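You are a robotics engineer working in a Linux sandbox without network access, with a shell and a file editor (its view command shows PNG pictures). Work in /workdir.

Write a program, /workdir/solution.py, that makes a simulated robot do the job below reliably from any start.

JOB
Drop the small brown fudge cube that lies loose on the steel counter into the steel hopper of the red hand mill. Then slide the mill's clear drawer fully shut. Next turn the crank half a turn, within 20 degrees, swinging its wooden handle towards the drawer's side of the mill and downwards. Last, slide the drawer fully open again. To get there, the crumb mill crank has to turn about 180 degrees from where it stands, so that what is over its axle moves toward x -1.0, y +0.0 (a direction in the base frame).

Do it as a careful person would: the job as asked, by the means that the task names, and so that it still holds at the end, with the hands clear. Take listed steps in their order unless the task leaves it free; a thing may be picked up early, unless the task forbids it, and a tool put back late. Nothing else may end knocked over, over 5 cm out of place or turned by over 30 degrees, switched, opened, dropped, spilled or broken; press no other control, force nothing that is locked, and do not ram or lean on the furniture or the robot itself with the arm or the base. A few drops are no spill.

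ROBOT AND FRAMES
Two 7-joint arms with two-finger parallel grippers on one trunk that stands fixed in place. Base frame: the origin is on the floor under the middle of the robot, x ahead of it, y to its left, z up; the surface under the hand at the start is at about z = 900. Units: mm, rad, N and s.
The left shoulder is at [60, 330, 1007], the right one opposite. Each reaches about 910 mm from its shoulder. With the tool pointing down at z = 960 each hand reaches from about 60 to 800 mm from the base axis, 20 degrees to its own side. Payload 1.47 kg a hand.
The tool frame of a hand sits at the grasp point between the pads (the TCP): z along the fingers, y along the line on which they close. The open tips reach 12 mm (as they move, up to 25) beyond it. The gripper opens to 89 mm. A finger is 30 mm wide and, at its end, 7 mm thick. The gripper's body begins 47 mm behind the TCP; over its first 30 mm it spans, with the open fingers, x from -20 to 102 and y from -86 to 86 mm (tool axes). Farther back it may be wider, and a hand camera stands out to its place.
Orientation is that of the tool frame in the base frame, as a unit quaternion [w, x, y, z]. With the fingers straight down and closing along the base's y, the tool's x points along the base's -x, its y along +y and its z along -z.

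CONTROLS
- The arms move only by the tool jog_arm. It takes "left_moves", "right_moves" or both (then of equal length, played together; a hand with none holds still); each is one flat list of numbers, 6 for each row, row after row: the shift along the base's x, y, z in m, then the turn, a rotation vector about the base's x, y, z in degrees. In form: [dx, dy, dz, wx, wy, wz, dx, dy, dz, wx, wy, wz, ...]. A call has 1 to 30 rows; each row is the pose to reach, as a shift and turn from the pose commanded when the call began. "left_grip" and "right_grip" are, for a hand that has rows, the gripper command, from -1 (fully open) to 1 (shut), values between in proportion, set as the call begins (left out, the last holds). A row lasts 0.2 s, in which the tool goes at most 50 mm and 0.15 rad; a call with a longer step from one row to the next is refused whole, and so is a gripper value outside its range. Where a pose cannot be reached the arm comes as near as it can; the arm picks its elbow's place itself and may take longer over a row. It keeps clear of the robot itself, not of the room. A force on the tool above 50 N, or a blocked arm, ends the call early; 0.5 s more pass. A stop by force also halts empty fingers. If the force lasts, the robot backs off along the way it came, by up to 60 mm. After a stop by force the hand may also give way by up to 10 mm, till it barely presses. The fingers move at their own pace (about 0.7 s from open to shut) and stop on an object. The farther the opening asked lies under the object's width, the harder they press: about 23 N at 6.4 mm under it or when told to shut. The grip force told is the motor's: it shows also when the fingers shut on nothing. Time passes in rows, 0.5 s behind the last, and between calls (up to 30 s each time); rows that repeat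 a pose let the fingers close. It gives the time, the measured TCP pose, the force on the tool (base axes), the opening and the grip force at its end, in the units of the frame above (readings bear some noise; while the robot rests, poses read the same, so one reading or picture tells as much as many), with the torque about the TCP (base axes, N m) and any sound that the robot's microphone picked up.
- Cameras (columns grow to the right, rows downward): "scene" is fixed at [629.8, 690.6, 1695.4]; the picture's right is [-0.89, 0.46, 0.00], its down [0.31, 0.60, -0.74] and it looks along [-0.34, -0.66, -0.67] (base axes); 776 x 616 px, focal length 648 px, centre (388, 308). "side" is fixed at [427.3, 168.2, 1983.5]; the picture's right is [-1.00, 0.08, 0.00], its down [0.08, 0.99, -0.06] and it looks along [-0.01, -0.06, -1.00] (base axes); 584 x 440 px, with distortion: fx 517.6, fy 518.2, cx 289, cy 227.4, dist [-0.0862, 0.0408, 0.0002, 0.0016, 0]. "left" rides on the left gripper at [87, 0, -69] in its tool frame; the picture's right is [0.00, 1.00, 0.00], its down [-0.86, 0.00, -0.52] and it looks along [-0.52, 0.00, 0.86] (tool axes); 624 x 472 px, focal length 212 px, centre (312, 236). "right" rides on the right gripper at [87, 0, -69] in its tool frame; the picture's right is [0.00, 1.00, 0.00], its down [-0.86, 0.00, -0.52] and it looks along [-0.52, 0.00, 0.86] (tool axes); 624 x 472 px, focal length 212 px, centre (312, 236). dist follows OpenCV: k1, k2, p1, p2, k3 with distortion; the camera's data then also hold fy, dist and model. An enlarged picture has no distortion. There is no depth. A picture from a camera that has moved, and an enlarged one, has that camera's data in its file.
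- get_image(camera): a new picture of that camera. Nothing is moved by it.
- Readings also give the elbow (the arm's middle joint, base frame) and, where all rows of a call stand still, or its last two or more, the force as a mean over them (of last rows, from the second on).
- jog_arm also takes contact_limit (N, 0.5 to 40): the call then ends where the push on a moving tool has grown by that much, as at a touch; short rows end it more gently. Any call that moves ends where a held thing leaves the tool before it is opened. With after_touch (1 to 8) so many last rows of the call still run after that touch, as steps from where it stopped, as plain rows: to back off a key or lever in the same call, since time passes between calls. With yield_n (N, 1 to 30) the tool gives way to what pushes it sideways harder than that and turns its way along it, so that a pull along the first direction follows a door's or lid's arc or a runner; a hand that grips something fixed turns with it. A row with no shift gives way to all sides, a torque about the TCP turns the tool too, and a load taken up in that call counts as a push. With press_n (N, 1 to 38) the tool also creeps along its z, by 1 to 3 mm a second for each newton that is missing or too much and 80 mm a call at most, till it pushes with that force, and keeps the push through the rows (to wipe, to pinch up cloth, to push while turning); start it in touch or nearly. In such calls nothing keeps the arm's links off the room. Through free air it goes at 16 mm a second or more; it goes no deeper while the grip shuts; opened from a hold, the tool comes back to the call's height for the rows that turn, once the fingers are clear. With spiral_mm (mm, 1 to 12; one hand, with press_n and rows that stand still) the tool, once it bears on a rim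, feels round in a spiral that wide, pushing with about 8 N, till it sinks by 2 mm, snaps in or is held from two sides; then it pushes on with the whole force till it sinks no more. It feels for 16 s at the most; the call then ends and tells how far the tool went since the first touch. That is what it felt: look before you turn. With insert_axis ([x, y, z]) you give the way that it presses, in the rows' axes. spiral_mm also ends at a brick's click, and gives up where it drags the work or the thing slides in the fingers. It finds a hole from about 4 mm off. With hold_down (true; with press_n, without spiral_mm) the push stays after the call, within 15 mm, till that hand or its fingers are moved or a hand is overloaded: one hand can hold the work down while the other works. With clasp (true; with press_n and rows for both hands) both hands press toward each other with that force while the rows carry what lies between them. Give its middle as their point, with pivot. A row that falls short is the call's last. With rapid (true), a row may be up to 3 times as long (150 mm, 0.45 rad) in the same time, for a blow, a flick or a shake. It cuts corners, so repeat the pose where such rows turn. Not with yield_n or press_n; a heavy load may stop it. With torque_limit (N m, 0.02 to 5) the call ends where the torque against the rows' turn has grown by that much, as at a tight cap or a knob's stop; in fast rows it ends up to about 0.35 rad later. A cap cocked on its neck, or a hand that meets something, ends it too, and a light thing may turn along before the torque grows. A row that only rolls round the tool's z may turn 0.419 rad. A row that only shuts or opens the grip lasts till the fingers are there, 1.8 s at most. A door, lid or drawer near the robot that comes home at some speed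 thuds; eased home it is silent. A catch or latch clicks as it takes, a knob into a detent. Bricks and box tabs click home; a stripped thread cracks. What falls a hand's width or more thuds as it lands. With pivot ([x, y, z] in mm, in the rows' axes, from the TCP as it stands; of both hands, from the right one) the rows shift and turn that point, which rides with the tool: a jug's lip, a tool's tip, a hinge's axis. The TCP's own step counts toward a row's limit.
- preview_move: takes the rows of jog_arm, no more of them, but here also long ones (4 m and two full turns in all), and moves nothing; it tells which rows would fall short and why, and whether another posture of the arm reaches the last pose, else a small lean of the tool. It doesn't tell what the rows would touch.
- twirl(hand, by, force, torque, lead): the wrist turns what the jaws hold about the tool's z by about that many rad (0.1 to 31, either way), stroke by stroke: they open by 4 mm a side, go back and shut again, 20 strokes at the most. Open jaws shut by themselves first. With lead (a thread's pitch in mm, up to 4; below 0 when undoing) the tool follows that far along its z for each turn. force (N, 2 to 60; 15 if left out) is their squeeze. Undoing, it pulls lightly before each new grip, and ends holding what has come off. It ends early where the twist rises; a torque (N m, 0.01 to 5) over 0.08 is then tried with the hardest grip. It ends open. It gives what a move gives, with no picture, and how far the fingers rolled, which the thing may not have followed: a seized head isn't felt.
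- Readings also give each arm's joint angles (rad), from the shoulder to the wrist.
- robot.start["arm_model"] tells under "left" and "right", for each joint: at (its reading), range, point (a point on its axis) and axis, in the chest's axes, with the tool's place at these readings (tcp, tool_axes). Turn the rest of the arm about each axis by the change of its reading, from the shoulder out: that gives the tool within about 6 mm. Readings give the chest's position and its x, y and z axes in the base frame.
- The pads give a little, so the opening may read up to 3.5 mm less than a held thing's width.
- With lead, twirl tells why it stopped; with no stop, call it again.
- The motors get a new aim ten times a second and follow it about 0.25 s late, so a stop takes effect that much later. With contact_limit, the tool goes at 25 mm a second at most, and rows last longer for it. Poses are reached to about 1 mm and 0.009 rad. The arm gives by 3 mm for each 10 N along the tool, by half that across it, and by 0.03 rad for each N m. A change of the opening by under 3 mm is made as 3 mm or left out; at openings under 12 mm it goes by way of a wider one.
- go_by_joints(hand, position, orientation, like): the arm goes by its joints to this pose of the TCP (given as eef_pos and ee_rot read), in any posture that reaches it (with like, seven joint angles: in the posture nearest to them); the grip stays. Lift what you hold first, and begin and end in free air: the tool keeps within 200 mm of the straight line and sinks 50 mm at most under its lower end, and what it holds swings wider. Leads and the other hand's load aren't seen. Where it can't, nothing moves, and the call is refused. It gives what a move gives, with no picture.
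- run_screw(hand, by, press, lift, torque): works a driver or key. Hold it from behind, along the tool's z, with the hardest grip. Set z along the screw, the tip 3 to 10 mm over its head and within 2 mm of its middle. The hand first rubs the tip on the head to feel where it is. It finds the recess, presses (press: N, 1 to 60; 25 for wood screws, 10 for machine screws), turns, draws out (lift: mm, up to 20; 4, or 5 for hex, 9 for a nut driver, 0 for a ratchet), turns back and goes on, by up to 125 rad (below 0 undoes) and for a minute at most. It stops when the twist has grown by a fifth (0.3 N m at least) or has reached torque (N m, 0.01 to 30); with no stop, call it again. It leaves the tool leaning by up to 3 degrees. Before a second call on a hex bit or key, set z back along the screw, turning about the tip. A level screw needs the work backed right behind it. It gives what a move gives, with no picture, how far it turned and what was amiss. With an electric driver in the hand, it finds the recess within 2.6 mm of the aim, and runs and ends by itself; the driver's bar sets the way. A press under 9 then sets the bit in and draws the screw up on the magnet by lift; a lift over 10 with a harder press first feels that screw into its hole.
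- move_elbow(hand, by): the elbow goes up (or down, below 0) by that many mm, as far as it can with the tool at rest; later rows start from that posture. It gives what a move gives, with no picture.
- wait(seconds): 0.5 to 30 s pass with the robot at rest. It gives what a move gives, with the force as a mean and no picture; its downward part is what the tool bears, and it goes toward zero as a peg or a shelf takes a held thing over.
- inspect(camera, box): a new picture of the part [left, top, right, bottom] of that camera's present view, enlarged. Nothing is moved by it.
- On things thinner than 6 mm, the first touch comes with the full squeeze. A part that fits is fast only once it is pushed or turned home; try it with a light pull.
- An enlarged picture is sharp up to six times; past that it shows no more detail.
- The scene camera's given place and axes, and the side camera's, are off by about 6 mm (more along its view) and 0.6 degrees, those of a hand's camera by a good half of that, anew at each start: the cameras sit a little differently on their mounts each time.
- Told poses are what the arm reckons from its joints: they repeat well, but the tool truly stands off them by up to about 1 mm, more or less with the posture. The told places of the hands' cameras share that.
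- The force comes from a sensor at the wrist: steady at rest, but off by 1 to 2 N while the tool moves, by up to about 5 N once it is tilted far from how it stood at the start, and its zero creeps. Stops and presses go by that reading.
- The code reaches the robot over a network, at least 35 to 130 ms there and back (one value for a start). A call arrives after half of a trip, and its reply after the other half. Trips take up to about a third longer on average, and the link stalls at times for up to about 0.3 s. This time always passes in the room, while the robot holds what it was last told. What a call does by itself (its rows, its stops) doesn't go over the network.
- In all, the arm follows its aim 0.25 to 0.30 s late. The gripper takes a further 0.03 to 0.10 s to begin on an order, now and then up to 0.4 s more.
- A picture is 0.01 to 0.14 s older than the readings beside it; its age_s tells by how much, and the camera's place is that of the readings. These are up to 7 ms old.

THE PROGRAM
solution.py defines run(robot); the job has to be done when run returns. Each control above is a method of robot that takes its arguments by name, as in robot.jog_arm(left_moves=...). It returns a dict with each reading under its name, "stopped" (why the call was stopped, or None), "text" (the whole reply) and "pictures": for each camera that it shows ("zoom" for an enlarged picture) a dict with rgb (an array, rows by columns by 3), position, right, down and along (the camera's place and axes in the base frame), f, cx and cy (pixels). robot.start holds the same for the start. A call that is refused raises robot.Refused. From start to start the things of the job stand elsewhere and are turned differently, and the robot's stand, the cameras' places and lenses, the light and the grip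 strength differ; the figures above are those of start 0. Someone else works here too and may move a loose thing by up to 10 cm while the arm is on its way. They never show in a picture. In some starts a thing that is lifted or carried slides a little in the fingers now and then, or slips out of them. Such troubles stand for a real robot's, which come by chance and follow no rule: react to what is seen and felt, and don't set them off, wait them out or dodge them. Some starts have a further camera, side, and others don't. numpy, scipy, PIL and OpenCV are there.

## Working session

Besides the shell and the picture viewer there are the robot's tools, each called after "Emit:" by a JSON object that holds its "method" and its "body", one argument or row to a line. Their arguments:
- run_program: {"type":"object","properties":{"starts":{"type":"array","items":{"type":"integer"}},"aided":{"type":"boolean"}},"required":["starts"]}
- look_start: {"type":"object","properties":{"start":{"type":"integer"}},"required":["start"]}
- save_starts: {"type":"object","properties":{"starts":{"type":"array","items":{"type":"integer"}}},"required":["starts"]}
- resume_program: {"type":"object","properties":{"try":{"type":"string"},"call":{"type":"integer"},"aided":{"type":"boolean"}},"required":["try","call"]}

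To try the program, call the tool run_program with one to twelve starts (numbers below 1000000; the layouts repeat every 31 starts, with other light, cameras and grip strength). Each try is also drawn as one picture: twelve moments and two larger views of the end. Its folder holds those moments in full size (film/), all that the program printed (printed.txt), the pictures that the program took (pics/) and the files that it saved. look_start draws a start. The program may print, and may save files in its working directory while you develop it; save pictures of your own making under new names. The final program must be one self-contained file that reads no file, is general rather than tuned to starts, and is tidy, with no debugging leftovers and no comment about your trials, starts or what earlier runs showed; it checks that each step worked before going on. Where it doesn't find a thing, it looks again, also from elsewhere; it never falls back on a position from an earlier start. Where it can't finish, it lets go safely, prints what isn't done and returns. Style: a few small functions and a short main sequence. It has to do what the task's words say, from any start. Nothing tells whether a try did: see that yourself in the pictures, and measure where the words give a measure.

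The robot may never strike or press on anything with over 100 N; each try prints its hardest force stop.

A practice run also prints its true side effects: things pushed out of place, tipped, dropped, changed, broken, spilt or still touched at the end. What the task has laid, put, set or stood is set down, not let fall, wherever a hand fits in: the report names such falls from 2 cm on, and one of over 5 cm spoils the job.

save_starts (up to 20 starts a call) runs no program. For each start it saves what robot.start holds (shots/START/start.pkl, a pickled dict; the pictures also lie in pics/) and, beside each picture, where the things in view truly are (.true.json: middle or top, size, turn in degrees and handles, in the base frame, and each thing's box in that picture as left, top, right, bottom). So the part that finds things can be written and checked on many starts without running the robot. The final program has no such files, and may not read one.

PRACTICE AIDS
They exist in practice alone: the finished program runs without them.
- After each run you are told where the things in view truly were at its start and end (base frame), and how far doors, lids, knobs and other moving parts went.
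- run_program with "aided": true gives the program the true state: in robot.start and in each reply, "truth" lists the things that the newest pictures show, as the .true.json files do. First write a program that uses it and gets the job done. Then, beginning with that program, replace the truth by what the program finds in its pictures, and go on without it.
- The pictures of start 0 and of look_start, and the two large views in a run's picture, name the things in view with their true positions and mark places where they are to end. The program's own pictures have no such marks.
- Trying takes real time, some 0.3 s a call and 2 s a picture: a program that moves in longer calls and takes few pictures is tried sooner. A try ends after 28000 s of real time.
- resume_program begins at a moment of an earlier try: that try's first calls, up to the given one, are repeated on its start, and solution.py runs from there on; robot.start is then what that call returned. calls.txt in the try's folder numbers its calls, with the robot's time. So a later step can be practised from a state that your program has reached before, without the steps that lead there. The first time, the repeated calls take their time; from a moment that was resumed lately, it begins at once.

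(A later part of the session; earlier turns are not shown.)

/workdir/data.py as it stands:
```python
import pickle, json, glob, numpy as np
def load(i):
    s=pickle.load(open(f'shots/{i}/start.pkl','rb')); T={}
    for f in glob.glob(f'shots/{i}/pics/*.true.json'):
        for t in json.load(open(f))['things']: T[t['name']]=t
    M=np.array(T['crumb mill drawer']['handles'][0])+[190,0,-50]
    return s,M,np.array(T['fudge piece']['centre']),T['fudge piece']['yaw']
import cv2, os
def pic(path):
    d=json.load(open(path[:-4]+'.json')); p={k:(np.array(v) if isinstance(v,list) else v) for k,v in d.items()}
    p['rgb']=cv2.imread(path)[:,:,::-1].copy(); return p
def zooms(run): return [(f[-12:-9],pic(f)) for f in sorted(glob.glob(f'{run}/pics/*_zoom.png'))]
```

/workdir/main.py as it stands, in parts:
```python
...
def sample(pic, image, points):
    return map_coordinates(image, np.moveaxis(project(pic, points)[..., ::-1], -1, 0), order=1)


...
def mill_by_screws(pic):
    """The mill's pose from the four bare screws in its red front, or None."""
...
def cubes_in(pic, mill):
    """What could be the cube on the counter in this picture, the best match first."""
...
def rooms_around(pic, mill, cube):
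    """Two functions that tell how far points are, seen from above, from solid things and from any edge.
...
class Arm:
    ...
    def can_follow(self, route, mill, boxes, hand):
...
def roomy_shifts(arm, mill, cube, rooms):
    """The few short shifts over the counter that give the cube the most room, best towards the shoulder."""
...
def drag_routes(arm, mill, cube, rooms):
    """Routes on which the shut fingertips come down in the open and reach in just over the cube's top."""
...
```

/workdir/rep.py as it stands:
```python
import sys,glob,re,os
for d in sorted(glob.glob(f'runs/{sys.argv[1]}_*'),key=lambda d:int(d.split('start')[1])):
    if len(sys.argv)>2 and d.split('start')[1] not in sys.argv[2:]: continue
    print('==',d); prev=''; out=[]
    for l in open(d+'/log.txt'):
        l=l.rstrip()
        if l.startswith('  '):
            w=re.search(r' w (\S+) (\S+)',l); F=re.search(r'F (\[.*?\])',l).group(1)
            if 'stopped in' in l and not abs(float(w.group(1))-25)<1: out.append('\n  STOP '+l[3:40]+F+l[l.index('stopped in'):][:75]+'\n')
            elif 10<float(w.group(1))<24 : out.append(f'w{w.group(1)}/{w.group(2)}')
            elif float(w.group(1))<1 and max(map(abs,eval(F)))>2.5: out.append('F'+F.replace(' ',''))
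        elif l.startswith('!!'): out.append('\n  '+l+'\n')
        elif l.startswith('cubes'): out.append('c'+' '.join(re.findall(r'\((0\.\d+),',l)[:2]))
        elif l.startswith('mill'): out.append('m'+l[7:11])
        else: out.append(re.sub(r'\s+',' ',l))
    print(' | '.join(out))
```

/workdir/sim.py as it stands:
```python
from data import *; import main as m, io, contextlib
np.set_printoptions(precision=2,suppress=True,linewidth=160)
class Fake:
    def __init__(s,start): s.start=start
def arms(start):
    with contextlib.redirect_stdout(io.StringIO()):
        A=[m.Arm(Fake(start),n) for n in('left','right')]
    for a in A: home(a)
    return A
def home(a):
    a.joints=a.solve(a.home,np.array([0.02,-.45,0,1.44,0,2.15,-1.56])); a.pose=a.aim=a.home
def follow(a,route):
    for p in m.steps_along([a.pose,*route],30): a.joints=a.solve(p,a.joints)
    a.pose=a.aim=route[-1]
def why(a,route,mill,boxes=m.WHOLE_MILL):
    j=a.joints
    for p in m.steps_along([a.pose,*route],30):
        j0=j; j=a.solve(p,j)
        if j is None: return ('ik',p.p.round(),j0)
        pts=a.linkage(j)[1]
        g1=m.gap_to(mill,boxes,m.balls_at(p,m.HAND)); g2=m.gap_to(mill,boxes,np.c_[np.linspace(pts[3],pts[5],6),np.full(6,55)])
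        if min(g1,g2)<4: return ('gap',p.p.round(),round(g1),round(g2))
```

Emit:
{"method": "run_program", "body": {
  "starts": [53,84,115,146,177,208,52,83,114,61,92,123]
}}

```text
start 53: the program ran to its end; ended at 205 s after 91 calls; force stops 0; side effects: none; picture: runs/035_start53/film.png
truly, at the start (base frame, mm): fudge piece middle [689.0, 152.0, 908.0], turned -129.0 degrees; crumb mill hopper top [580.0, 120.0, 1065.0], turned -90.0 degrees; crumb mill drawer middle [476.0, 120.0, 939.0], slid to 90.0 (shut 0.0, open 90.0); crumb mill crank middle [580.0, 107.0, 1036.0], turned to 0.0 degrees (shut 0.0, open 360.0)
truly, at the end (base frame, mm): fudge piece middle [561.0, 121.0, 1070.0], turned -140.0 degrees; crumb mill hopper top [580.0, 120.0, 1065.0], turned -90.0 degrees; crumb mill drawer middle [476.0, 120.0, 939.0], slid to 90.0 (shut 0.0, open 90.0); crumb mill crank middle [580.0, 107.0, 1024.0], turned to 183.6 degrees (shut 0.0, open 360.0); juice beaker middle [478.0, -250.0, 937.0], turned -180.0 degrees; citrus press lever middle [715.0, -440.0, 1280.0], turned to 80.0 degrees (shut 80.0, open 0.0); induction plate heat dial middle [539.0, 440.0, 937.0], turned to 210.0 degrees (shut 210.0, open 0.0)
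truly, parts that move: crumb mill drawer slides from 0 (shut) to 90 (open) mm: 90 at the start, -0 to 90 on the way, 90 at the end; crumb mill crank turns from 0 (shut) to 360 (open) degrees: 0 at the start, 0 to 183.6 on the way, 183.6 at the end; induction plate heat dial turns from 210 (shut) to 0 (open) degrees: 210 at the start, 210 to 210 on the way, 210 at the end; citrus press lever turns from 80 (shut) to 0 (open) degrees: 80 at the start, 80 to 80 on the way, 80 at the end; whisk drawer slides from 0 (shut) to 595 (open) mm: 0 at the start, 0 to 0 on the way, 0 at the end
feed_hopper: the cube could not be taken where it lay, and was drawn aside
feed_hopper: the cube could not be taken where it lay, and was drawn aside
Done.

start 84: the program ran to its end; ended at 356 s after 146 calls; force stops 0; side effects: none; picture: runs/035_start84/film.png
truly, at the start (base frame, mm): fudge piece middle [689.0, 152.0, 908.0], turned -129.0 degrees; crumb mill hopper top [580.0, 120.0, 1065.0], turned -90.0 degrees; crumb mill drawer middle [476.0, 120.0, 939.0], slid to 90.0 (shut 0.0, open 90.0); crumb mill crank middle [580.0, 106.0, 1036.0], turned to 0.0 degrees (shut 0.0, open 360.0)
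truly, at the end (base frame, mm): fudge piece middle [557.0, 100.0, 1069.0], turned 0.0 degrees; crumb mill hopper top [580.0, 120.0, 1065.0], turned -90.0 degrees; crumb mill drawer middle [476.0, 120.0, 939.0], slid to 90.0 (shut 0.0, open 90.0); crumb mill crank middle [580.0, 106.0, 1024.0], turned to 181.7 degrees (shut 0.0, open 360.0); juice beaker middle [478.0, -250.0, 937.0], turned 180.0 degrees; citrus press lever middle [715.0, -440.0, 1280.0], turned to 80.0 degrees (shut 80.0, open 0.0); induction plate heat dial middle [539.0, 440.0, 937.0], turned to 210.0 degrees (shut 210.0, open 0.0)
truly, parts that move: crumb mill drawer slides from 0 (shut) to 90 (open) mm: 90 at the start, -0 to 90 on the way, 90 at the end; crumb mill crank turns from 0 (shut) to 360 (open) degrees: 0 at the start, 0 to 181.7 on the way, 181.7 at the end; induction plate heat dial turns from 210 (shut) to 0 (open) degrees: 210 at the start, 210 to 210 on the way, 210 at the end; citrus press lever turns from 80 (shut) to 0 (open) degrees: 80 at the start, 80 to 80 on the way, 80 at the end; whisk drawer slides from 0 (shut) to 595 (open) mm: 0 at the start, 0 to 0 on the way, 0 at the end
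feed_hopper: the cube could not be taken where it lay, and was drawn aside
feed_hopper: the cube could not be taken where it lay, and was drawn aside
feed_hopper: the cube could not be taken where it lay, and was drawn aside
feed_hopper: there is no way into the hopper
feed_hopper: the cube could not be taken where it lay, and was drawn aside
Done.

start 115: the program ran to its end; ended at 197 s after 85 calls; force stops 0; side effects: none; picture: runs/035_start115/film.png
truly, at the start (base frame, mm): fudge piece middle [689.0, 152.0, 908.0], turned -129.0 degrees; crumb mill drawer middle [476.0, 120.0, 939.0], slid to 90.0 (shut 0.0, open 90.0); crumb mill crank middle [580.0, 106.0, 1036.0], turned to 0.0 degrees (shut 0.0, open 360.0)
truly, at the end (base frame, mm): fudge piece middle [557.0, 113.0, 1069.0], turned -90.0 degrees; crumb mill hopper top [580.0, 120.0, 1065.0], turned -90.0 degrees; crumb mill drawer middle [476.0, 120.0, 939.0], slid to 90.0 (shut 0.0, open 90.0); crumb mill crank middle [581.0, 106.0, 1024.0], turned to 187.6 degrees (shut 0.0, open 360.0); juice beaker middle [478.0, -250.0, 937.0], turned 180.0 degrees; citrus press lever middle [715.0, -440.0, 1280.0], turned to 80.0 degrees (shut 80.0, open 0.0); induction plate heat dial middle [539.0, 440.0, 937.0], turned to 210.0 degrees (shut 210.0, open 0.0)
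truly, parts that move: crumb mill drawer slides from 0 (shut) to 90 (open) mm: 90 at the start, -0 to 90 on the way, 90 at the end; crumb mill crank turns from 0 (shut) to 360 (open) degrees: 0 at the start, 0 to 187.6 on the way, 187.6 at the end; induction plate heat dial turns from 210 (shut) to 0 (open) degrees: 210 at the start, 210 to 210 on the way, 210 at the end; citrus press lever turns from 80 (shut) to 0 (open) degrees: 80 at the start, 80 to 80 on the way, 80 at the end; whisk drawer slides from 0 (shut) to 595 (open) mm: 0 at the start, 0 to 0 on the way, 0 at the end
feed_hopper: the cube is out of reach
feed_hopper: the cube could not be taken where it lay, and was drawn aside
Done.

start 146: the program ran to its end; ended at 210 s after 92 calls; force stops 0; side effects: none; picture: runs/035_start146/film.png
truly, at the start (base frame, mm): fudge piece middle [689.0, 152.0, 908.0], turned -129.0 degrees; crumb mill hopper top [580.0, 120.0, 1065.0], turned -90.0 degrees; crumb mill drawer middle [476.0, 120.0, 939.0], slid to 90.0 (shut 0.0, open 90.0); crumb mill crank middle [580.0, 106.0, 1036.0], turned to 0.0 degrees (shut 0.0, open 360.0)
truly, at the end (base frame, mm): fudge piece middle [566.0, 119.0, 1070.0], turned 180.0 degrees; crumb mill hopper top [580.0, 120.0, 1065.0], turned -90.0 degrees; crumb mill drawer middle [476.0, 120.0, 939.0], slid to 90.0 (shut 0.0, open 90.0); crumb mill crank middle [581.0, 106.0, 1024.0], turned to 185.1 degrees (shut 0.0, open 360.0); juice beaker middle [478.0, -250.0, 937.0], turned 180.0 degrees; citrus press lever middle [715.0, -440.0, 1280.0], turned to 80.0 degrees (shut 80.0, open 0.0); induction plate heat dial middle [539.0, 440.0, 937.0], turned to 210.0 degrees (shut 210.0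, open 0.0)
truly, parts that move: crumb mill drawer slides from 0 (shut) to 90 (open) mm: 90 at the start, -0 to 90 on the way, 90 at the end; crumb mill crank turns from 0 (shut) to 360 (open) degrees: 0 at the start, 0 to 185.1 on the way, 185.1 at the end; induction plate heat dial turns from 210 (shut) to 0 (open) degrees: 210 at the start, 210 to 210 on the way, 210 at the end; citrus press lever turns from 80 (shut) to 0 (open) degrees: 80 at the start, 80 to 80 on the way, 80 at the end; whisk drawer slides from 0 (shut) to 595 (open) mm: 0 at the start, 0 to 0 on the way, 0 at the end
feed_hopper: the cube could not be taken where it lay, and was drawn aside
feed_hopper: the cube could not be taken where it lay, and was drawn aside
Done.

start 177: the program ran to its end; ended at 322 s after 135 calls; force stops 0; side effects: none; picture: runs/035_start177/film.png
truly, at the start (base frame, mm): fudge piece middle [689.0, 152.0, 908.0], turned -129.0 degrees; crumb mill hopper top [580.0, 120.0, 1065.0], turned -90.0 degrees; crumb mill drawer middle [476.0, 120.0, 939.0], slid to 90.0 (shut 0.0, open 90.0); crumb mill crank middle [580.0, 106.0, 1036.0], turned to 0.0 degrees (shut 0.0, open 360.0)
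truly, at the end (base frame, mm): fudge piece middle [557.0, 135.0, 1072.0], turned -180.0 degrees; crumb mill hopper top [580.0, 120.0, 1065.0], turned -90.0 degrees; crumb mill drawer middle [476.0, 120.0, 939.0], slid to 90.0 (shut 0.0, open 90.0); crumb mill crank middle [580.0, 106.0, 1024.0], turned to 181.0 degrees (shut 0.0, open 360.0); juice beaker middle [478.0, -250.0, 937.0], turned 180.0 degrees; citrus press lever middle [715.0, -440.0, 1280.0], turned to 80.0 degrees (shut 80.0, open 0.0); induction plate heat dial middle [539.0, 440.0, 937.0], turned to 210.0 degrees (shut 210.0, open 0.0)
truly, parts that move: crumb mill drawer slides from 0 (shut) to 90 (open) mm: 90 at the start, -0 to 90 on the way, 90 at the end; crumb mill crank turns from 0 (shut) to 360 (open) degrees: 0 at the start, 0 to 181 on the way, 181 at the end; induction plate heat dial turns from 210 (shut) to 0 (open) degrees: 210 at the start, 210 to 210 on the way, 210 at the end; citrus press lever turns from 80 (shut) to 0 (open) degrees: 80 at the start, 80 to 80 on the way, 80 at the end; whisk drawer slides from 0 (shut) to 595 (open) mm: 0 at the start, 0 to 0 on the way, 0 at the end
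feed_hopper: the cube could not be taken where it lay, and was drawn aside
feed_hopper: the cube is out of reach
feed_hopper: the cube is out of reach
feed_hopper: the cube is out of reach
feed_hopper: the cube is out of reach
feed_hopper: the cube is out of reach
feed_hopper: the cube is out of reach
Done.

start 208: the program ran to its end; ended at 206 s after 91 calls; force stops 0; side effects: none; picture: runs/035_start208/film.png
truly, at the start (base frame, mm): fudge piece middle [689.0, 152.0, 908.0], turned -129.0 degrees; crumb mill hopper top [580.0, 120.0, 1065.0], turned -90.0 degrees; crumb mill drawer middle [476.0, 120.0, 939.0], slid to 90.0 (shut 0.0, open 90.0); crumb mill crank middle [580.0, 106.0, 1036.0], turned to 0.0 degrees (shut 0.0, open 360.0)
truly, at the end (base frame, mm): fudge piece middle [580.0, 114.0, 1072.0], turned -131.0 degrees; crumb mill hopper top [580.0, 120.0, 1065.0], turned -90.0 degrees; crumb mill drawer middle [476.0, 120.0, 939.0], slid to 90.0 (shut 0.0, open 90.0); crumb mill crank middle [581.0, 106.0, 1024.0], turned to 186.8 degrees (shut 0.0, open 360.0); juice beaker middle [478.0, -250.0, 937.0], turned 180.0 degrees; citrus press lever middle [715.0, -440.0, 1280.0], turned to 80.0 degrees (shut 80.0, open 0.0); induction plate heat dial middle [539.0, 440.0, 937.0], turned to 210.0 degrees (shut 210.0, open 0.0)
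truly, parts that move: crumb mill drawer slides from 0 (shut) to 90 (open) mm: 90 at the start, -0 to 90 on the way, 90 at the end; crumb mill crank turns from 0 (shut) to 360 (open) degrees: 0 at the start, 0 to 186.8 on the way, 186.8 at the end; induction plate heat dial turns from 210 (shut) to 0 (open) degrees: 210 at the start, 210 to 210 on the way, 210 at the end; citrus press lever turns from 80 (shut) to 0 (open) degrees: 80 at the start, 80 to 80 on the way, 80 at the end; whisk drawer slides from 0 (shut) to 595 (open) mm: 0 at the start, 0 to 0 on the way, 0 at the end
feed_hopper: the cube could not be taken where it lay, and was drawn aside
feed_hopper: the cube could not be taken where it lay, and was drawn aside
Done.

start 52: the program ran to its end; ended at 164 s after 75 calls; force stops 0; side effects: none; picture: runs/035_start52/film.png
truly, at the start (base frame, mm): fudge piece middle [460.0, 318.0, 908.0], turned 93.0 degrees; crumb mill hopper top [530.0, 20.0, 1065.0], turned -90.0 degrees; crumb mill drawer middle [426.0, 20.0, 939.0], slid to 90.0 (shut 0.0, open 90.0); crumb mill crank middle [530.0, 6.0, 1036.0], turned to 0.0 degrees (shut 0.0, open 360.0); crumb mill middle [530.0, 20.0, 1017.0], turned -90.0 degrees
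truly, at the end (base frame, mm): fudge piece middle [516.0, 29.0, 1070.0], turned 90.0 degrees; crumb mill hopper top [530.0, 20.0, 1065.0], turned -90.0 degrees; crumb mill drawer middle [427.0, 20.0, 939.0], slid to 88.9 (shut 0.0, open 90.0); crumb mill crank middle [530.0, 6.0, 1024.0], turned to 179.3 degrees (shut 0.0, open 360.0); juice beaker middle [428.0, -350.0, 937.0], turned 180.0 degrees; induction plate heat dial middle [489.0, 340.0, 937.0], turned to 210.0 degrees (shut 210.0, open 0.0); citrus press lever middle [665.0, -540.0, 1280.0], turned to 80.0 degrees (shut 80.0, open 0.0)
truly, parts that move: crumb mill drawer slides from 0 (shut) to 90 (open) mm: 90 at the start, -0 to 90 on the way, 88.9 at the end; crumb mill crank turns from 0 (shut) to 360 (open) degrees: 0 at the start, 0 to 179.3 on the way, 179.3 at the end; induction plate heat dial turns from 210 (shut) to 0 (open) degrees: 210 at the start, 210 to 210 on the way, 210 at the end; citrus press lever turns from 80 (shut) to 0 (open) degrees: 80 at the start, 80 to 80 on the way, 80 at the end; sugar cupboard door turns from 0 (shut) to 110 (open) degrees: 0 at the start, 0 to 0 on the way, 0 at the end; whisk drawer slides from 0 (shut) to 595 (open) mm: 0 at the start, 0 to 0 on the way, 0 at the end
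feed_hopper: the cube could not be taken where it lay, and was drawn aside
Done.

start 83: the program ran to its end; ended at 165 s after 75 calls; force stops 0; side effects: none; picture: runs/035_start83/film.png
truly, at the start (base frame, mm): fudge piece middle [460.0, 318.0, 908.0], turned 93.0 degrees; crumb mill hopper top [530.0, 20.0, 1065.0], turned -90.0 degrees; crumb mill drawer middle [426.0, 20.0, 939.0], slid to 90.0 (shut 0.0, open 90.0); crumb mill crank middle [530.0, 6.0, 1036.0], turned to 0.0 degrees (shut 0.0, open 360.0); crumb mill middle [530.0, 20.0, 1017.0], turned -90.0 degrees
truly, at the end (base frame, mm): fudge piece middle [516.0, 29.0, 1070.0], turned 90.0 degrees; crumb mill hopper top [530.0, 20.0, 1065.0], turned -90.0 degrees; crumb mill drawer middle [427.0, 20.0, 939.0], slid to 89.2 (shut 0.0, open 90.0); crumb mill crank middle [530.0, 6.0, 1024.0], turned to 177.2 degrees (shut 0.0, open 360.0); juice beaker middle [428.0, -350.0, 937.0], turned 180.0 degrees; induction plate heat dial middle [489.0, 340.0, 937.0], turned to 210.0 degrees (shut 210.0, open 0.0); citrus press lever middle [665.0, -540.0, 1280.0], turned to 80.0 degrees (shut 80.0, open 0.0)
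truly, parts that move: crumb mill drawer slides from 0 (shut) to 90 (open) mm: 90 at the start, -0 to 90 on the way, 89.2 at the end; crumb mill crank turns from 0 (shut) to 360 (open) degrees: 0 at the start, 0 to 177.2 on the way, 177.2 at the end; induction plate heat dial turns from 210 (shut) to 0 (open) degrees: 210 at the start, 210 to 210 on the way, 210 at the end; citrus press lever turns from 80 (shut) to 0 (open) degrees: 80 at the start, 80 to 80 on the way, 80 at the end; sugar cupboard door turns from 0 (shut) to 110 (open) degrees: 0 at the start, 0 to 0 on the way, 0 at the end; whisk drawer slides from 0 (shut) to 595 (open) mm: 0 at the start, 0 to 0 on the way, 0 at the end
feed_hopper: the cube could not be taken where it lay, and was drawn aside
Done.

start 114: the program ran to its end; ended at 163 s after 75 calls; force stops 0; side effects: none; picture: runs/035_start114/film.png
truly, at the start (base frame, mm): fudge piece middle [460.0, 318.0, 908.0], turned 94.0 degrees; crumb mill hopper top [530.0, 20.0, 1065.0], turned -90.0 degrees; crumb mill drawer middle [426.0, 20.0, 939.0], slid to 90.0 (shut 0.0, open 90.0); crumb mill crank middle [530.0, 7.0, 1036.0], turned to 0.0 degrees (shut 0.0, open 360.0); crumb mill middle [530.0, 20.0, 1017.0], turned -90.0 degrees
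truly, at the end (base frame, mm): fudge piece middle [516.0, 6.0, 1070.0], turned 90.0 degrees; crumb mill hopper top [530.0, 20.0, 1065.0], turned -90.0 degrees; crumb mill drawer middle [426.0, 20.0, 939.0], slid to 90.0 (shut 0.0, open 90.0); crumb mill crank middle [530.0, 7.0, 1024.0], turned to 179.8 degrees (shut 0.0, open 360.0); juice beaker middle [428.0, -350.0, 937.0], turned -180.0 degrees; induction plate heat dial middle [489.0, 340.0, 937.0], turned to 210.0 degrees (shut 210.0, open 0.0); citrus press lever middle [665.0, -540.0, 1280.0], turned to 80.0 degrees (shut 80.0, open 0.0)
truly, parts that move: crumb mill drawer slides from 0 (shut) to 90 (open) mm: 90 at the start, -0 to 90 on the way, 90 at the end; crumb mill crank turns from 0 (shut) to 360 (open) degrees: 0 at the start, 0 to 179.8 on the way, 179.8 at the end; induction plate heat dial turns from 210 (shut) to 0 (open) degrees: 210 at the start, 210 to 210 on the way, 210 at the end; citrus press lever turns from 80 (shut) to 0 (open) degrees: 80 at the start, 80 to 80 on the way, 80 at the end; sugar cupboard door turns from 0 (shut) to 110 (open) degrees: 0 at the start, 0 to 0 on the way, 0 at the end; whisk drawer slides from 0 (shut) to 595 (open) mm: 0 at the start, 0 to 0 on the way, 0 at the end
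feed_hopper: the cube could not be taken where it lay, and was drawn aside
Done.

start 61: the program ran to its end; ended at 165 s after 77 calls; force stops 0; side effects: none; picture: runs/035_start61/film.png
truly, at the start (base frame, mm): fudge piece middle [406.0, 145.0, 908.0], turned 107.0 degrees; crumb mill hopper top [580.0, 70.0, 1065.0], turned -90.0 degrees; crumb mill drawer middle [476.0, 70.0, 939.0], slid to 90.0 (shut 0.0, open 90.0); crumb mill crank middle [580.0, 56.0, 1036.0], turned to 0.0 degrees (shut 0.0, open 360.0)
truly, at the end (base frame, mm): fudge piece middle [599.0, 82.0, 1070.0], turned 32.0 degrees; crumb mill hopper top [580.0, 70.0, 1065.0], turned -90.0 degrees; crumb mill drawer middle [476.0, 70.0, 939.0], slid to 90.0 (shut 0.0, open 90.0); crumb mill crank middle [580.0, 56.0, 1024.0], turned to 183.7 degrees (shut 0.0, open 360.0); juice beaker middle [478.0, -300.0, 937.0], turned 180.0 degrees; induction plate heat dial middle [539.0, 390.0, 937.0], turned to 210.0 degrees (shut 210.0, open 0.0); citrus press lever middle [715.0, -490.0, 1280.0], turned to 80.0 degrees (shut 80.0, open 0.0)
truly, parts that move: crumb mill drawer slides from 0 (shut) to 90 (open) mm: 90 at the start, -0 to 90 on the way, 90 at the end; crumb mill crank turns from 0 (shut) to 360 (open) degrees: 0 at the start, 0 to 183.7 on the way, 183.7 at the end; induction plate heat dial turns from 210 (shut) to 0 (open) degrees: 210 at the start, 210 to 210 on the way, 210 at the end; citrus press lever turns from 80 (shut) to 0 (open) degrees: 80 at the start, 80 to 80 on the way, 80 at the end; sugar cupboard door turns from 0 (shut) to 110 (open) degrees: 0 at the start, 0 to 0 on the way, 0 at the end; whisk drawer slides from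 0 (shut) to 595 (open) mm: 0 at the start, 0 to 0 on the way, 0 at the end
feed_hopper: the cube could not be taken where it lay, and was drawn aside
feed_hopper: the left arm was stopped on its way
Done.

start 92: the program ran to its end; ended at 152 s after 75 calls; force stops 0; side effects: none; picture: runs/035_start92/film.png
truly, at the start (base frame, mm): fudge piece middle [406.0, 145.0, 908.0], turned 107.0 degrees; crumb mill hopper top [580.0, 70.0, 1065.0], turned -90.0 degrees; crumb mill drawer middle [476.0, 70.0, 939.0], slid to 90.0 (shut 0.0, open 90.0); crumb mill crank middle [580.0, 56.0, 1036.0], turned to 0.0 degrees (shut 0.0, open 360.0); crumb mill middle [580.0, 70.0, 1017.0], turned -90.0 degrees
truly, at the end (base frame, mm): fudge piece middle [561.0, 83.0, 1070.0], turned 144.0 degrees; crumb mill hopper top [580.0, 70.0, 1065.0], turned -90.0 degrees; crumb mill drawer middle [476.0, 70.0, 939.0], slid to 90.0 (shut 0.0, open 90.0); crumb mill crank middle [580.0, 56.0, 1024.0], turned to 177.9 degrees (shut 0.0, open 360.0); juice beaker middle [478.0, -300.0, 937.0], turned 180.0 degrees; induction plate heat dial middle [539.0, 390.0, 937.0], turned to 210.0 degrees (shut 210.0, open 0.0); citrus press lever middle [715.0, -490.0, 1280.0], turned to 80.0 degrees (shut 80.0, open 0.0)
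truly, parts that move: crumb mill drawer slides from 0 (shut) to 90 (open) mm: 90 at the start, -0 to 90 on the way, 90 at the end; crumb mill crank turns from 0 (shut) to 360 (open) degrees: 0 at the start, 0 to 177.9 on the way, 177.9 at the end; induction plate heat dial turns from 210 (shut) to 0 (open) degrees: 210 at the start, 210 to 210 on the way, 210 at the end; citrus press lever turns from 80 (shut) to 0 (open) degrees: 80 at the start, 80 to 80 on the way, 80 at the end; sugar cupboard door turns from 0 (shut) to 110 (open) degrees: 0 at the start, 0 to 0 on the way, 0 at the end; whisk drawer slides from 0 (shut) to 595 (open) mm: 0 at the start, 0 to 0 on the way, 0 at the end
feed_hopper: the cube could not be taken where it lay, and was drawn aside
Done.

start 123: the program ran to its end; ended at 164 s after 75 calls; force stops 0; side effects: none; picture: runs/035_start123/film.png
truly, at the start (base frame, mm): fudge piece middle [406.0, 145.0, 908.0], turned 107.0 degrees; crumb mill hopper top [580.0, 70.0, 1065.0], turned -90.0 degrees; crumb mill drawer middle [476.0, 70.0, 939.0], slid to 90.0 (shut 0.0, open 90.0); crumb mill crank middle [580.0, 56.0, 1036.0], turned to 0.0 degrees (shut 0.0, open 360.0)
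truly, at the end (base frame, mm): fudge piece middle [566.0, 77.0, 1070.0], turned 90.0 degrees; crumb mill hopper top [580.0, 70.0, 1065.0], turned -90.0 degrees; crumb mill drawer middle [477.0, 70.0, 939.0], slid to 89.8 (shut 0.0, open 90.0); crumb mill crank middle [580.0, 56.0, 1024.0], turned to 178.3 degrees (shut 0.0, open 360.0); juice beaker middle [478.0, -300.0, 937.0], turned 180.0 degrees; induction plate heat dial middle [539.0, 390.0, 937.0], turned to 210.0 degrees (shut 210.0, open 0.0); citrus press lever middle [715.0, -490.0, 1280.0], turned to 80.0 degrees (shut 80.0, open 0.0)
truly, parts that move: crumb mill drawer slides from 0 (shut) to 90 (open) mm: 90 at the start, -0 to 90 on the way, 89.8 at the end; crumb mill crank turns from 0 (shut) to 360 (open) degrees: 0 at the start, 0 to 178.3 on the way, 178.3 at the end; induction plate heat dial turns from 210 (shut) to 0 (open) degrees: 210 at the start, 210 to 210 on the way, 210 at the end; citrus press lever turns from 80 (shut) to 0 (open) degrees: 80 at the start, 80 to 80 on the way, 80 at the end; sugar cupboard door turns from 0 (shut) to 110 (open) degrees: 0 at the start, 0 to 0 on the way, 0 at the end; whisk drawer slides from 0 (shut) to 595 (open) mm: 0 at the start, 0 to 0 on the way, 0 at the end
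feed_hopper: the cube could not be taken where it lay, and was drawn aside
Done.
```

```bash
cd /workdir && python rep.py 035 53 84 115 177 61 | sed 's/stopped in row \([0-9]*\) (left hand): the force on the tool changed by as much as/T\1/' | cut -c1-520; for s in 52 83; do echo == $s; tail -12 runs/035_start$s/log.txt | sed 's/ q \[.*\] / /' | cut -c1-110; done
```

```text
== runs/035_start53
m0.37 | c0.81 0.46 | c0.58 0.48 | c0.68 | c0.94 0.37 | drag left [700.7 153.6 951.1] [-0. -0.64 -0.77] [ 0.87 -0.38 0.32] [ 0. 45. 0.] | 
  STOP l 29.9 [700.7 153.5 942.1] F [0.0, 0.[0.0, 0.3, 1.1]T15 
 | F[0.1,-1.2,3.8] | 
  !! feed_hopper: the cube could not be taken where it lay, and was drawn aside
 | m0.35 | c0.88 0.48 | c0.65 0.48 | c | c0.95 0.46 | drag left [703.9 188. 950.2] [-0. -0.34 -0.94] [ 0.97 -0.24 0.09] [ 0. 45. 0.] | 
  STOP l 65.8 [703.5 188.2 941.4] F [-0.2, 0[-0.2, 0.4, 0.9]T16 
 | F[-0.2,-0.7,3.0] | 
  !! feed_hopper: the cube could not be taken where it lay, and was drawn aside
 | m0.36 | c0.92 0.47 | c0.83 0.52 | c0.41 | c0.96 0.47 | grasp left [689.1 231.7 932.9] [ 0.03 -0.24 -0.97] [ 0.63 0.76 -0.17] | c0.93 0.34 | carry [ 575.4 119.8 1110. ] [-0. -0. -1.] [ 0.79 0.61 -0. ] | w22.4/4.5 | w22.4/4.3 | w22.4/4.6 | hopper 672 | m0.34 | touch 4.6 | touch 4.2 | drawer miss 4.2 | m0.34 | crank 0.86 2 | F[-3.0,-0.8,0.5] | crank 0.88 182 | m0.35 | touch -0.1 | touch -0.8 | drawer miss -0.8
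== runs/035_start61
m0.36 | c0.85 0.29 | c0.87 0.77 | c0.82 0.76 | c0.93 | drag left [408.2 159.9 950.1] [ 0.5 0. -0.87] [-0.22 -0.97 -0.13] [ 0. 45. 0.] | 
  STOP l 28.5 [408.7 159.  941. ] F [-1.2, -[-1.2, -1.0, 1.3]T16 
 | F[-0.7,-2.1,3.1] | 
  !! feed_hopper: the cube could not be taken where it lay, and was drawn aside
 | m0.36 | c0.87 0.38 | c0.89 0.5 | c0.66 | c0.94 | grasp left [413.5 191.9 932.9] [-0.12 -0.21 -0.97] [ 0.3 -0.94 0.17] | c0.92 | carry [ 574. 76.4 1119.4] [ 0.23 -0.11 -0.97] [ 0.53 -0.82 0.22] | w22.6/7.2 | 
  STOP l 66.0 [ 565.2   81.3 1187.7] F [-0.2[-0.2, -0.3, 0.0]stopped in row 21 (left hand): the held thing left the tool; the commanded 
 | 
  !! feed_hopper: the left arm was stopped on its way
 | w20.0/0.0 | m0.36 | w20.0/0.0 | hopper 788 | w20.0/0.1 | m0.37 | touch 2.3 | touch 2.0 | drawer miss 2.0 | m0.34 | crank 0.89 2 | F[-2.8,0.5,0.7] | crank 0.88 182 | m0.37 | touch -0.1 | touch -1.3 | drawer miss -1.3
== runs/035_start84
m0.36 | c0.9 0.22 | c0.7 0.68 | c0.47 0.24 | c0.94 0.46 | drag left [691.6 165.1 944.8] [-0. -0.77 -0.64] [ 1. -0. 0.] [ 0. 45. 0.] | 
  !! feed_hopper: the cube could not be taken where it lay, and was drawn aside
 | m0.36 | c0.89 0.22 | c0.5 | c | c0.94 0.5 | drag right [710. 80.8 947.6] [ 0. 0.77 -0.64] [0.97 0.17 0.2 ] [ 22. -39. 0.] | 
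  STOP r 83.1 [710.   81.  937.5] F [-0.2, -[-0.2, -0.1, 0.7]stopped in row 17 (right hand): the force on the tool changed by as much as
 | F[-1.4,1.1,3.4] | 
  !! feed_hopper: the cube could not be taken where it lay, and was drawn aside
 | m0.36 | c0.87 0.22 | c0.52 | c | c0.95 0.61 | drag right [703.6 47. 947.6] [-0. 0.77 -0.64] [ 0.97 -0.17 -0.2 ] [-22. -39. 0.] | 
  STOP r 132.2 [703.7  46.5 937.6] F [-0.3, [-0.3, 0.0, 0.9]stopped in row 18 (right hand): the force on the tool changed by as much as
 | F[-0.2,1.0,2.8] | 
  !! feed_hopper: the cube could not be taken where it lay, and was drawn aside
 | m0.36 | c0.86 0.2 | c0.5 | c | c0.94 0.67 | grasp right [696.7 18.1 934.6] [ 0.16 0.64 -0.75] [0.44 0.64 0.63] | c0.94 0.33 | 
  !! feed_hopper: there is no way into the hopper
 | m0.37 | hopper 7 | c0.85 0.23 | c0.48 0.3 | c0.3 | c0.94 0.61 | drag right [682.6 15.5 949.2] [ 0. 0.64 -0.77] [ 0.97 -0.2 -0.17] [-22. -39. 0.] | 
  STOP r 205.9 [681.9  16.  939.3] F [-0.5, [-0.5, -0.6, 0.7]stopped in row 15 (right hand): the force on the tool changed by as much as
 | 
  !! feed_hopper: the cube could not be taken where it lay, and was drawn aside
 | m0.36 | hopper 1 | c0.86 0.21 | c0.44 0.34 | c0.28 | c0.92 0.54 | grasp right [669.3 -17.4 929.4] [ 0.34 0.69 -0.64] [0.28 0.58 0.77] | c0.93 0.47 | carry [ 573.9 114.4 1118.6] [ 0.28 0.25 -0.93] [0.7 0.61 0.37] | w22.0/0.5 | w21.2/5.1 | w21.2/5.2 | w21.2/5.3 | hopper 685 | m0.37 | touch 1.4 | touch 1.2 | drawer miss 1.2 | m0.36 | crank 0.83 0 | crank 0.88 180 | m0.36 | touch 0.9 | touch 0.0 | drawer miss 0.0
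== runs/035_start115
m0.36 | c0.76 | c0.68 0.63 | c0.38 0.35 | c0.93 0.5 | 
  !! feed_hopper: the cube is out of reach
 | m0.36 | c0.77 | c0.51 | c | c0.92 0.5 | drag left [699.4 153.4 951.6] [-0. -0.5 -0.87] [ 0.87 -0.43 0.25] [ 0. 45. 0.] | 
  !! feed_hopper: the cube could not be taken where it lay, and was drawn aside
 | m0.36 | c0.79 | c0.79 0.55 | c0.63 | c0.94 0.36 | grasp left [715.5 247.1 932.9] [ 0.08 -0.23 -0.97] [ 0.9 -0.4 0.17] | c0.87 0.47 | carry [ 577.2 120.5 1119.4] [ 0.24 -0.1 -0.97] [ 0.9 -0.36 0.26] | w22.8/4.0 | w22.8/4.0 | w22.8/4.1 | hopper 542 | m0.36 | touch -0.7 | touch -0.7 | drawer miss -0.7 | m0.35 | crank 0.85 4 | F[1.4,-1.3,2.7] | F[-3.1,-0.4,0.8] | crank 0.86 184 | m0.36 | touch 0.8 | touch 0.4 | drawer miss 0.4
== runs/035_start177
m0.35 | c0.88 0.36 | c0.59 0.55 | c0.86 0.8 | c0.94 0.45 | drag left [703. 162.2 949.2] [-0. -0.64 -0.77] [ 0.97 -0.2 0.17] [ 0. 45. 0.] | 
  STOP l 30.3 [702.2 161.8 939.6] F [-0.4, 0[-0.4, 0.1, 1.0]T16 
 | F[-0.3,-0.9,2.7] | 
  !! feed_hopper: the cube could not be taken where it lay, and was drawn aside
 | m0.35 | c0.88 0.43 | c0.68 0.53 | c | c0.96 0.46 | 
  !! feed_hopper: the cube is out of reach
 | m0.34 | c0.88 0.43 | c0.67 0.51 | c | c0.94 0.46 | 
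  !! feed_hopper: the cube is out of reach
 | m0.34 | c0.88 0.42 | c0.67 0.5 | c | c0.94 0.46 | 
  !! feed_hopper: the cube is out of reach
 | m0.35 | c0.88 0.41 | c0.67 0.55 | c | c0.94 0.44 | 
  !! feed_hopper: the cube is out of reach
 | m0.35 | c0.88 0.39 | c0.66 0.49 | c | c0.94 0.44 | 
  !! feed_hopper: the cube is out of reach
 | m0.35 | c0.88 0.43 | c0.67 0.52 | c | c0.96 0.46 | 
  !! feed_hopper: the cube is out of reach
 | m0.35 | c0.88 0.44 | c0.67 0.52 | c | c0.94 0.46 | grasp left [694.1 200.1 930.5] [-0.07 -0.64 -0.77] [-0.08 -0.76 0.64] | c0.94 0.39 | carry [ 579.1 124.6 1119.4] [ 0.24 -0.1 -0.97] [ 0.59 -0.77 0.22] | 
  STOP l 221.8 [692.1 198.7 930.3] F [-0.4, [-0.4, 0.1, 0.2]stopped in row 3 (left hand): the held thing left the tool; the commanded p
 | hopper 643 | m0.34 | touch -4.0 | touch -3.6 | drawer miss -3.6 | m0.34 | crank 0.84 0 | crank 0.8 180 | m0.36 | touch 0.6 | touch 0.2 | drawer miss 0.2
== 52
   r 144.0 [421.2  26.3 955.1] F [-0.2, -0.6, 0.7] w 24.8 0.0 
   r 148.0 [338.9  25.1 954.9] F [-0.1, -0.5, 0.5] w 24.8 0.1 
   r 151.7 [326.4  25.3 955.5] F [0.9, -0.8, 1.3] w 25.2 0.5 stopped in row 15 (right hand): the force on the 
touch 0.1
   r 153.0 [331.2  25.8 953.7] F [-0.1, -0.6, 0.7] w 24.8 0.1 
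   r 155.0 [327.   25.4 954.9] F [0.3, -0.8, 0.7] w 25.2 0.4 stopped in row 7 (right hand): the force on the t
touch -0.5
   r 156.3 [332.   25.7 953.5] F [-0.3, -0.9, 0.4] w 24.8 0.0 
drawer miss -0.5
   r 158.0 [ 287.1   24.6 1006.5] F [-0.1, -0.8, 0.3] w 24.8 0.1 
   r 161.2 [ 133.6   24.5 1190. ] F [-0.3, -0.4, 0.3] w 24.8 0.0 
   r 163.9 [ 299.5 -330.5 1300.5] F [-0.2, 0.0, -0.1] w 24.8 0.2 
== 83
   r 144.3 [421.9  26.1 954.9] F [0.5, 0.3, -0.5] w 24.7 0.1 
   r 148.4 [339.1  25.5 955.1] F [0.5, 0.3, -0.4] w 24.7 0.1 
   r 151.7 [327.4  25.6 955.3] F [0.8, 0.0, -0.4] w 24.7 0.1 stopped in row 13 (right hand): the force on the 
touch -0.4
   r 153.0 [333.3  25.  954. ] F [0.6, 0.0, -0.8] w 24.7 0.0 
   r 155.1 [328.2  25.  954.5] F [0.7, 0.2, 0.2] w 25.1 0.3 stopped in row 7 (right hand): the force on the to
touch -1.2
   r 156.4 [333.6  25.2 953.8] F [0.2, 0.0, -0.8] w 24.7 0.0 
drawer miss -1.2
   r 158.1 [ 288.5   25.4 1006.8] F [0.2, 0.2, -1.2] w 24.7 0.1 
   r 161.6 [ 134.8   24.4 1190.5] F [0.5, 0.4, -0.6] w 24.7 0.1 
   r 164.4 [ 300.4 -330.4 1300.3] F [0.2, -0.1, -0.1] w 24.7 0.0 
```

```bash
cd /workdir && python - <<'E'
from data import *; import re
for d in sorted(glob.glob('runs/035_*')+glob.glob('runs/034_*')):
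    st=int(d.split('start')[1]); M=load(st%31)[1]
    L=[l for l in open(d+'/log.txt')]; i=max(k for k,l in enumerate(L) if l.startswith('drawer miss'))
    rows=[l for l in L[i-8:i+2] if l.startswith('  ')]
    P=[np.array(re.search(r'\[(.*?)\]',l).group(1).split(),float)-M for l in rows]
    F=[re.search(r'F (\[.*?\])',l).group(1) for l in rows]
    print(st,'entry',(P[0]-[90,0,0]).round(1),F[0],'touch',P[2][[0,2]].round(1),P[4][[0,2]].round(1),'back',P[5][[0,2]].round(1),'out',(P[6]-P[5]).round())
E
cat > t27.py <<'E'
from sim import *; import sys
from collections import Counter
m.dev=lambda *a:None
d,n=sys.argv[1].split(':'); st=int(d.split('start')[1]); M=load(st%31)[1]
Z=zooms('runs/'+d); k=[i for i,(a,_) in enumerate(Z) if int(a)==int(n)][0]
mill=[m.mill_by_screws(P) for _,P in Z[:k] if P['along'][2]>-.95 and P['position'][0]<M[0]-200][-1]; print(mill.p, mill.r.as_rotvec(degrees=True))
P=Z[k][1]; c=m.cubes_in(P,mill)[0]; print(c); rooms=m.rooms_around(P,mill,c); L,R=arms(load(0)[0]); L.pose=L.aim=L.home
print([s.round() for s in m.roomy_shifts(L,mill,c,rooms)])
C=Counter()
for rt in m.drag_routes(L,mill,c,rooms):
    ok=L.can_follow(rt,mill,m.BODY,m.HAND); C[tuple((rt[-2].p-rt[-1].p).round()[:2]),ok]+=1
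    if ok and sum(v for (a,b),v in C.items() if b)<4: print(rt[-1].r.apply(m.Z),rt[-1].r.apply(m.X),(rt[-2].p-rt[-1].p).round())
print(C)
E
ls runs/035_start177/pics/*zoom.png | xargs -n1 basename | tr '\n' ' '; ls runs/035_start115/pics/*zoom.png | xargs -n1 basename | tr '\n' ' '
```

```text
21 entry [-196.4   -5.    54.6] [0.8, 1.6, 1.7] touch [-202.9   55.2] [-202.5   54.7] back [-197.9   53.5] out [-45.  -0.  54.]
22 entry [-197.5   -1.7   54.7] [1.2, 2.3, 0.6] touch [-203.1   55.1] [-202.4   54.6] back [-198.3   53.3] out [-44.  -1.  54.]
30 entry [-197.6   -4.4   54.2] [0.4, 0.0, 0.1] touch [-203.1   55.3] [-202.1   54.3] back [-197.    53.4] out [-45.   0.  54.]
114 entry [-197.2   -0.2   54.4] [0.0, 0.2, 0.2] touch [-202.5   54.8] [-201.6   54.1] back [-196.5   53.4] out [-45.  -0.  54.]
115 entry [-197.7   -3.2   55.3] [-0.1, 0.0, 0.0] touch [-203.3   55.5] [-202.9   54.7] back [-197.8   53.7] out [-45.  -1.  53.]
123 entry [-198.1   -1.6   53.5] [-0.3, 0.0, -0.1] touch [-203.2   55.2] [-202.4   54.3] back [-198.    53.7] out [-45.   0.  53.]
146 entry [-198.     1.1   54.4] [0.0, -0.5, 1.7] touch [-203.    55.7] [-202.3   54.7] back [-197.5   53.3] out [-45.  -2.  54.]
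177 entry [-197.4    2.8   54.5] [1.8, -0.8, 1.0] touch [-203.3   55.3] [-202.9   54.3] back [-197.7   54.1] out [-45.  -1.  54.]
208 entry [-197.5   -0.8   53.8] [-0.5, -0.8, 0.2] touch [-202.5   54.8] [-202.5   54.5] back [-198.3   53.4] out [-44.  -1.  54.]
52 entry [-198.8    6.3   55.1] [-0.2, -0.6, 0.7] touch [-203.6   55.5] [-203.    54.9] back [-198.    53.5] out [-45.  -1.  53.]
53 entry [-197.9   -0.4   54.7] [0.2, -0.1, 0.8] touch [-203.1   55.4] [-202.4   54.7] back [-198.1   53.2] out [-44.  -1.  54.]
61 entry [-197.3    4.1   54.8] [-0.1, 0.1, -0.1] touch [-202.5   55.3] [-201.3   53.9] back [-196.7   53.9] out [-46.  -2.  54.]
83 entry [-198.1    6.1   54.9] [0.5, 0.3, -0.5] touch [-202.6   55.3] [-201.8   54.5] back [-196.4   53.8] out [-45.   0.  53.]
84 entry [-197.3   -1.4   54.9] [-0.3, -0.4, -0.2] touch [-203.6   55.7] [-202.7   54.8] back [-197.9   53.4] out [-46.  -0.  54.]
92 entry [-197.3    2.3   54.5] [0.0, -0.1, 0.1] touch [-203.2   54.9] [-203.    54.7] back [-197.9   53.3] out [-45.  -0.  54.]
005_zoom.png 010_zoom.png 023_zoom.png 031_zoom.png 035_zoom.png 043_zoom.png 047_zoom.png 055_zoom.png 059_zoom.png 067_zoom.png 071_zoom.png 078_zoom.png 082_zoom.png 089_zoom.png 093_zoom.png 100_zoom.png 103_zoom.png 116_zoom.png 119_zoom.png 133_zoom.png 135_zoom.png 144_zoom.png 148_zoom.png 005_zoom.png 010_zoom.png 014_zoom.png 022_zoom.png 035_zoom.png 043_zoom.png 045_zoom.png 059_zoom.png 063_zoom.png 079_zoom.png 081_zoom.png 091_zoom.png 095_zoom.png 
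```

```bash
cd /workdir && python - <<'E'
from data import *; import re
out=[]
for d in sorted(glob.glob('runs/0*')):
    if int(d[5:8])<13 or not os.path.exists(d+'/log.txt'): continue
    st=int(d.split('start')[1]); M=load(st%31)[1]
    L=[l for l in open(d+'/log.txt')]; c=[k for k,l in enumerate(L) if l.startswith('crank')]
    if not c: continue
    rows=[l for l in L[c[-1]:] if l.startswith('  ')]
    for l in rows:
        p=np.array(re.search(r'\[(.*?)\]',l).group(1).split(),float)-M
        if p[2]<62: out.append((round(p[1],1),d[5:],l[3],p.round(1)[[0,2]],re.search(r'F (\[.*?\])',l).group(1),'stopped' in l)); break
y=np.array([o[0] for o in out]); print(len(y),y.mean(),y.std())
for o in sorted(out,key=lambda o:-abs(o[0]))[:12]: print(*o)
E
python t27.py 035_start177:31; python t27.py 035_start115:10; rm -f log.txt
python - <<'E'
import sys; sys.path.insert(0,'/workdir')
import os; os.chdir('/workdir')
from sim import *
ims=[]
for d,n in (('035_start92',5),('035_start146',5)):
    st=int(d.split('start')[1]); M=load(st%31)[1]; P=pic(f'runs/{d}/pics/{n:03d}_zoom.png')
    xs=np.arange(-130,-210,-.16); ys=np.arange(60,-60,-.16)
    G=np.stack(np.meshgrid(xs,ys,[50],indexing='ij'),-1)[:,:,0]+M
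    im=np.dstack([m.sample(P,P['rgb'][:,:,k].astype(float),G) for k in (2,1,0)]).astype('uint8').copy()
    for v in range(-50,60,10): cv2.line(im,(int((60-v)/.16),470),(int((60-v)/.16),499),(0,255,0)); cv2.putText(im,str(v),(int((60-v)/.16)-10,465),0,.4,(255,0,0))
    for v in range(-200,-130,10): cv2.putText(im,str(v),(0,int((-130-v)/.16)+4),0,.4,(255,0,0))
    ims.append(im)
cv2.imwrite('v/a.png',np.hstack(ims))
E
```

```text
92 0.2815217391304347 3.5812898255718983
10.9 021_start69 r [-98.1  54.3] [0.1, -0.4, -0.4] False
-8.8 024_start93 r [-106.2   54.1] [0.1, 1.3, -0.2] False
8.5 014_start31 r [-107.8   54. ] [0.2, 0.0, -0.3] False
8.5 029_start69 r [-106.8   54.5] [0.3, -0.1, -0.7] False
7.6 017_start100 r [-106.9   55. ] [0.3, -0.4, 0.3] False
7.6 022_start69 r [-100.8   54.5] [-1.5, 0.2, -1.2] True
6.6 024_start98 r [-108.1   54.1] [-0.1, -0.1, 0.3] False
6.3 035_start52 r [-108.8   55.1] [-0.2, -0.6, 0.7] False
-6.1 032_start21 r [-106.4   54.3] [0.7, 2.0, 1.1] False
6.1 035_start83 r [-108.1   54.9] [0.5, 0.3, -0.5] False
-5.0 032_start30 r [-108.2   54.4] [0.4, -0.1, 0.0] False
-5.0 034_start21 r [-106.4   54.6] [0.8, 1.6, 1.7] False
[584.14 121.76 900.  ] [-0.   -0.   -0.04]
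Cube(match=np.float64(0.9558221405029308), place=array([693.89, 196.94, 908.  ]), yaw=52, size=(22, 22, 16))
[array([ 0., 45.,  0.]), array([-22.,  39.,   0.]), array([ -0., -45.,   0.]), array([-39.,  22.,   0.]), array([23., 39.,  0.])]
[-0.   -0.34 -0.94] [ 0.97 -0.24  0.09] [ 0. 45.  0.]
[-0.   -0.34 -0.94] [ 1. -0. -0.] [ 0. 45.  0.]
[-0.   -0.5  -0.87] [ 1. -0. -0.] [ 0. 45.  0.]
Counter({((np.float64(22.0), np.float64(39.0)), False): 1345, ((np.float64(0.0), np.float64(45.0)), False): 1275, ((np.float64(-22.0), np.float64(39.0)), False): 939, ((np.float64(0.0), np.float64(-45.0)), False): 501, ((np.float64(-39.0), np.float64(22.0)), False): 232, ((np.float64(0.0), np.float64(45.0)), True): 128, ((np.float64(22.0), np.float64(39.0)), True): 124, ((np.float64(-22.0), np.float64(39.0)), True): 113, ((np.float64(-39.0), np.float64(22.0)), True): 38, ((np.float64(0.0), np.float64(-45.0)), True): 1})
[581.53 118.41 900.  ] [0.   0.   0.68]
Cube(match=np.float64(0.9332396506025861), place=array([690.52, 152.99, 908.  ]), yaw=52, size=(22, 22, 16))
[array([ 0., 45.,  0.]), array([ -0., -45.,   0.]), array([23., 39.,  0.]), array([ 23., -39.,   0.]), array([-22.,  39.,   0.])]
[-0.   -0.77 -0.64] [ 1. -0.  0.] [ 0. 45.  0.]
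[-0.   -0.64 -0.77] [ 0.97 -0.2   0.17] [ 0. 45.  0.]
[-0.   -0.64 -0.77] [ 1. -0.  0.] [ 0. 45.  0.]
Counter({((np.float64(22.0), np.float64(39.0)), False): 755, ((np.float64(0.0), np.float64(45.0)), False): 731, ((np.float64(22.0), np.float64(-39.0)), False): 482, ((np.float64(0.0), np.float64(-45.0)), False): 423, ((np.float64(-22.0), np.float64(39.0)), False): 84, ((np.float64(0.0), np.float64(45.0)), True): 20, ((np.float64(22.0), np.float64(39.0)), True): 20, ((np.float64(-22.0), np.float64(39.0)), True): 2})
```

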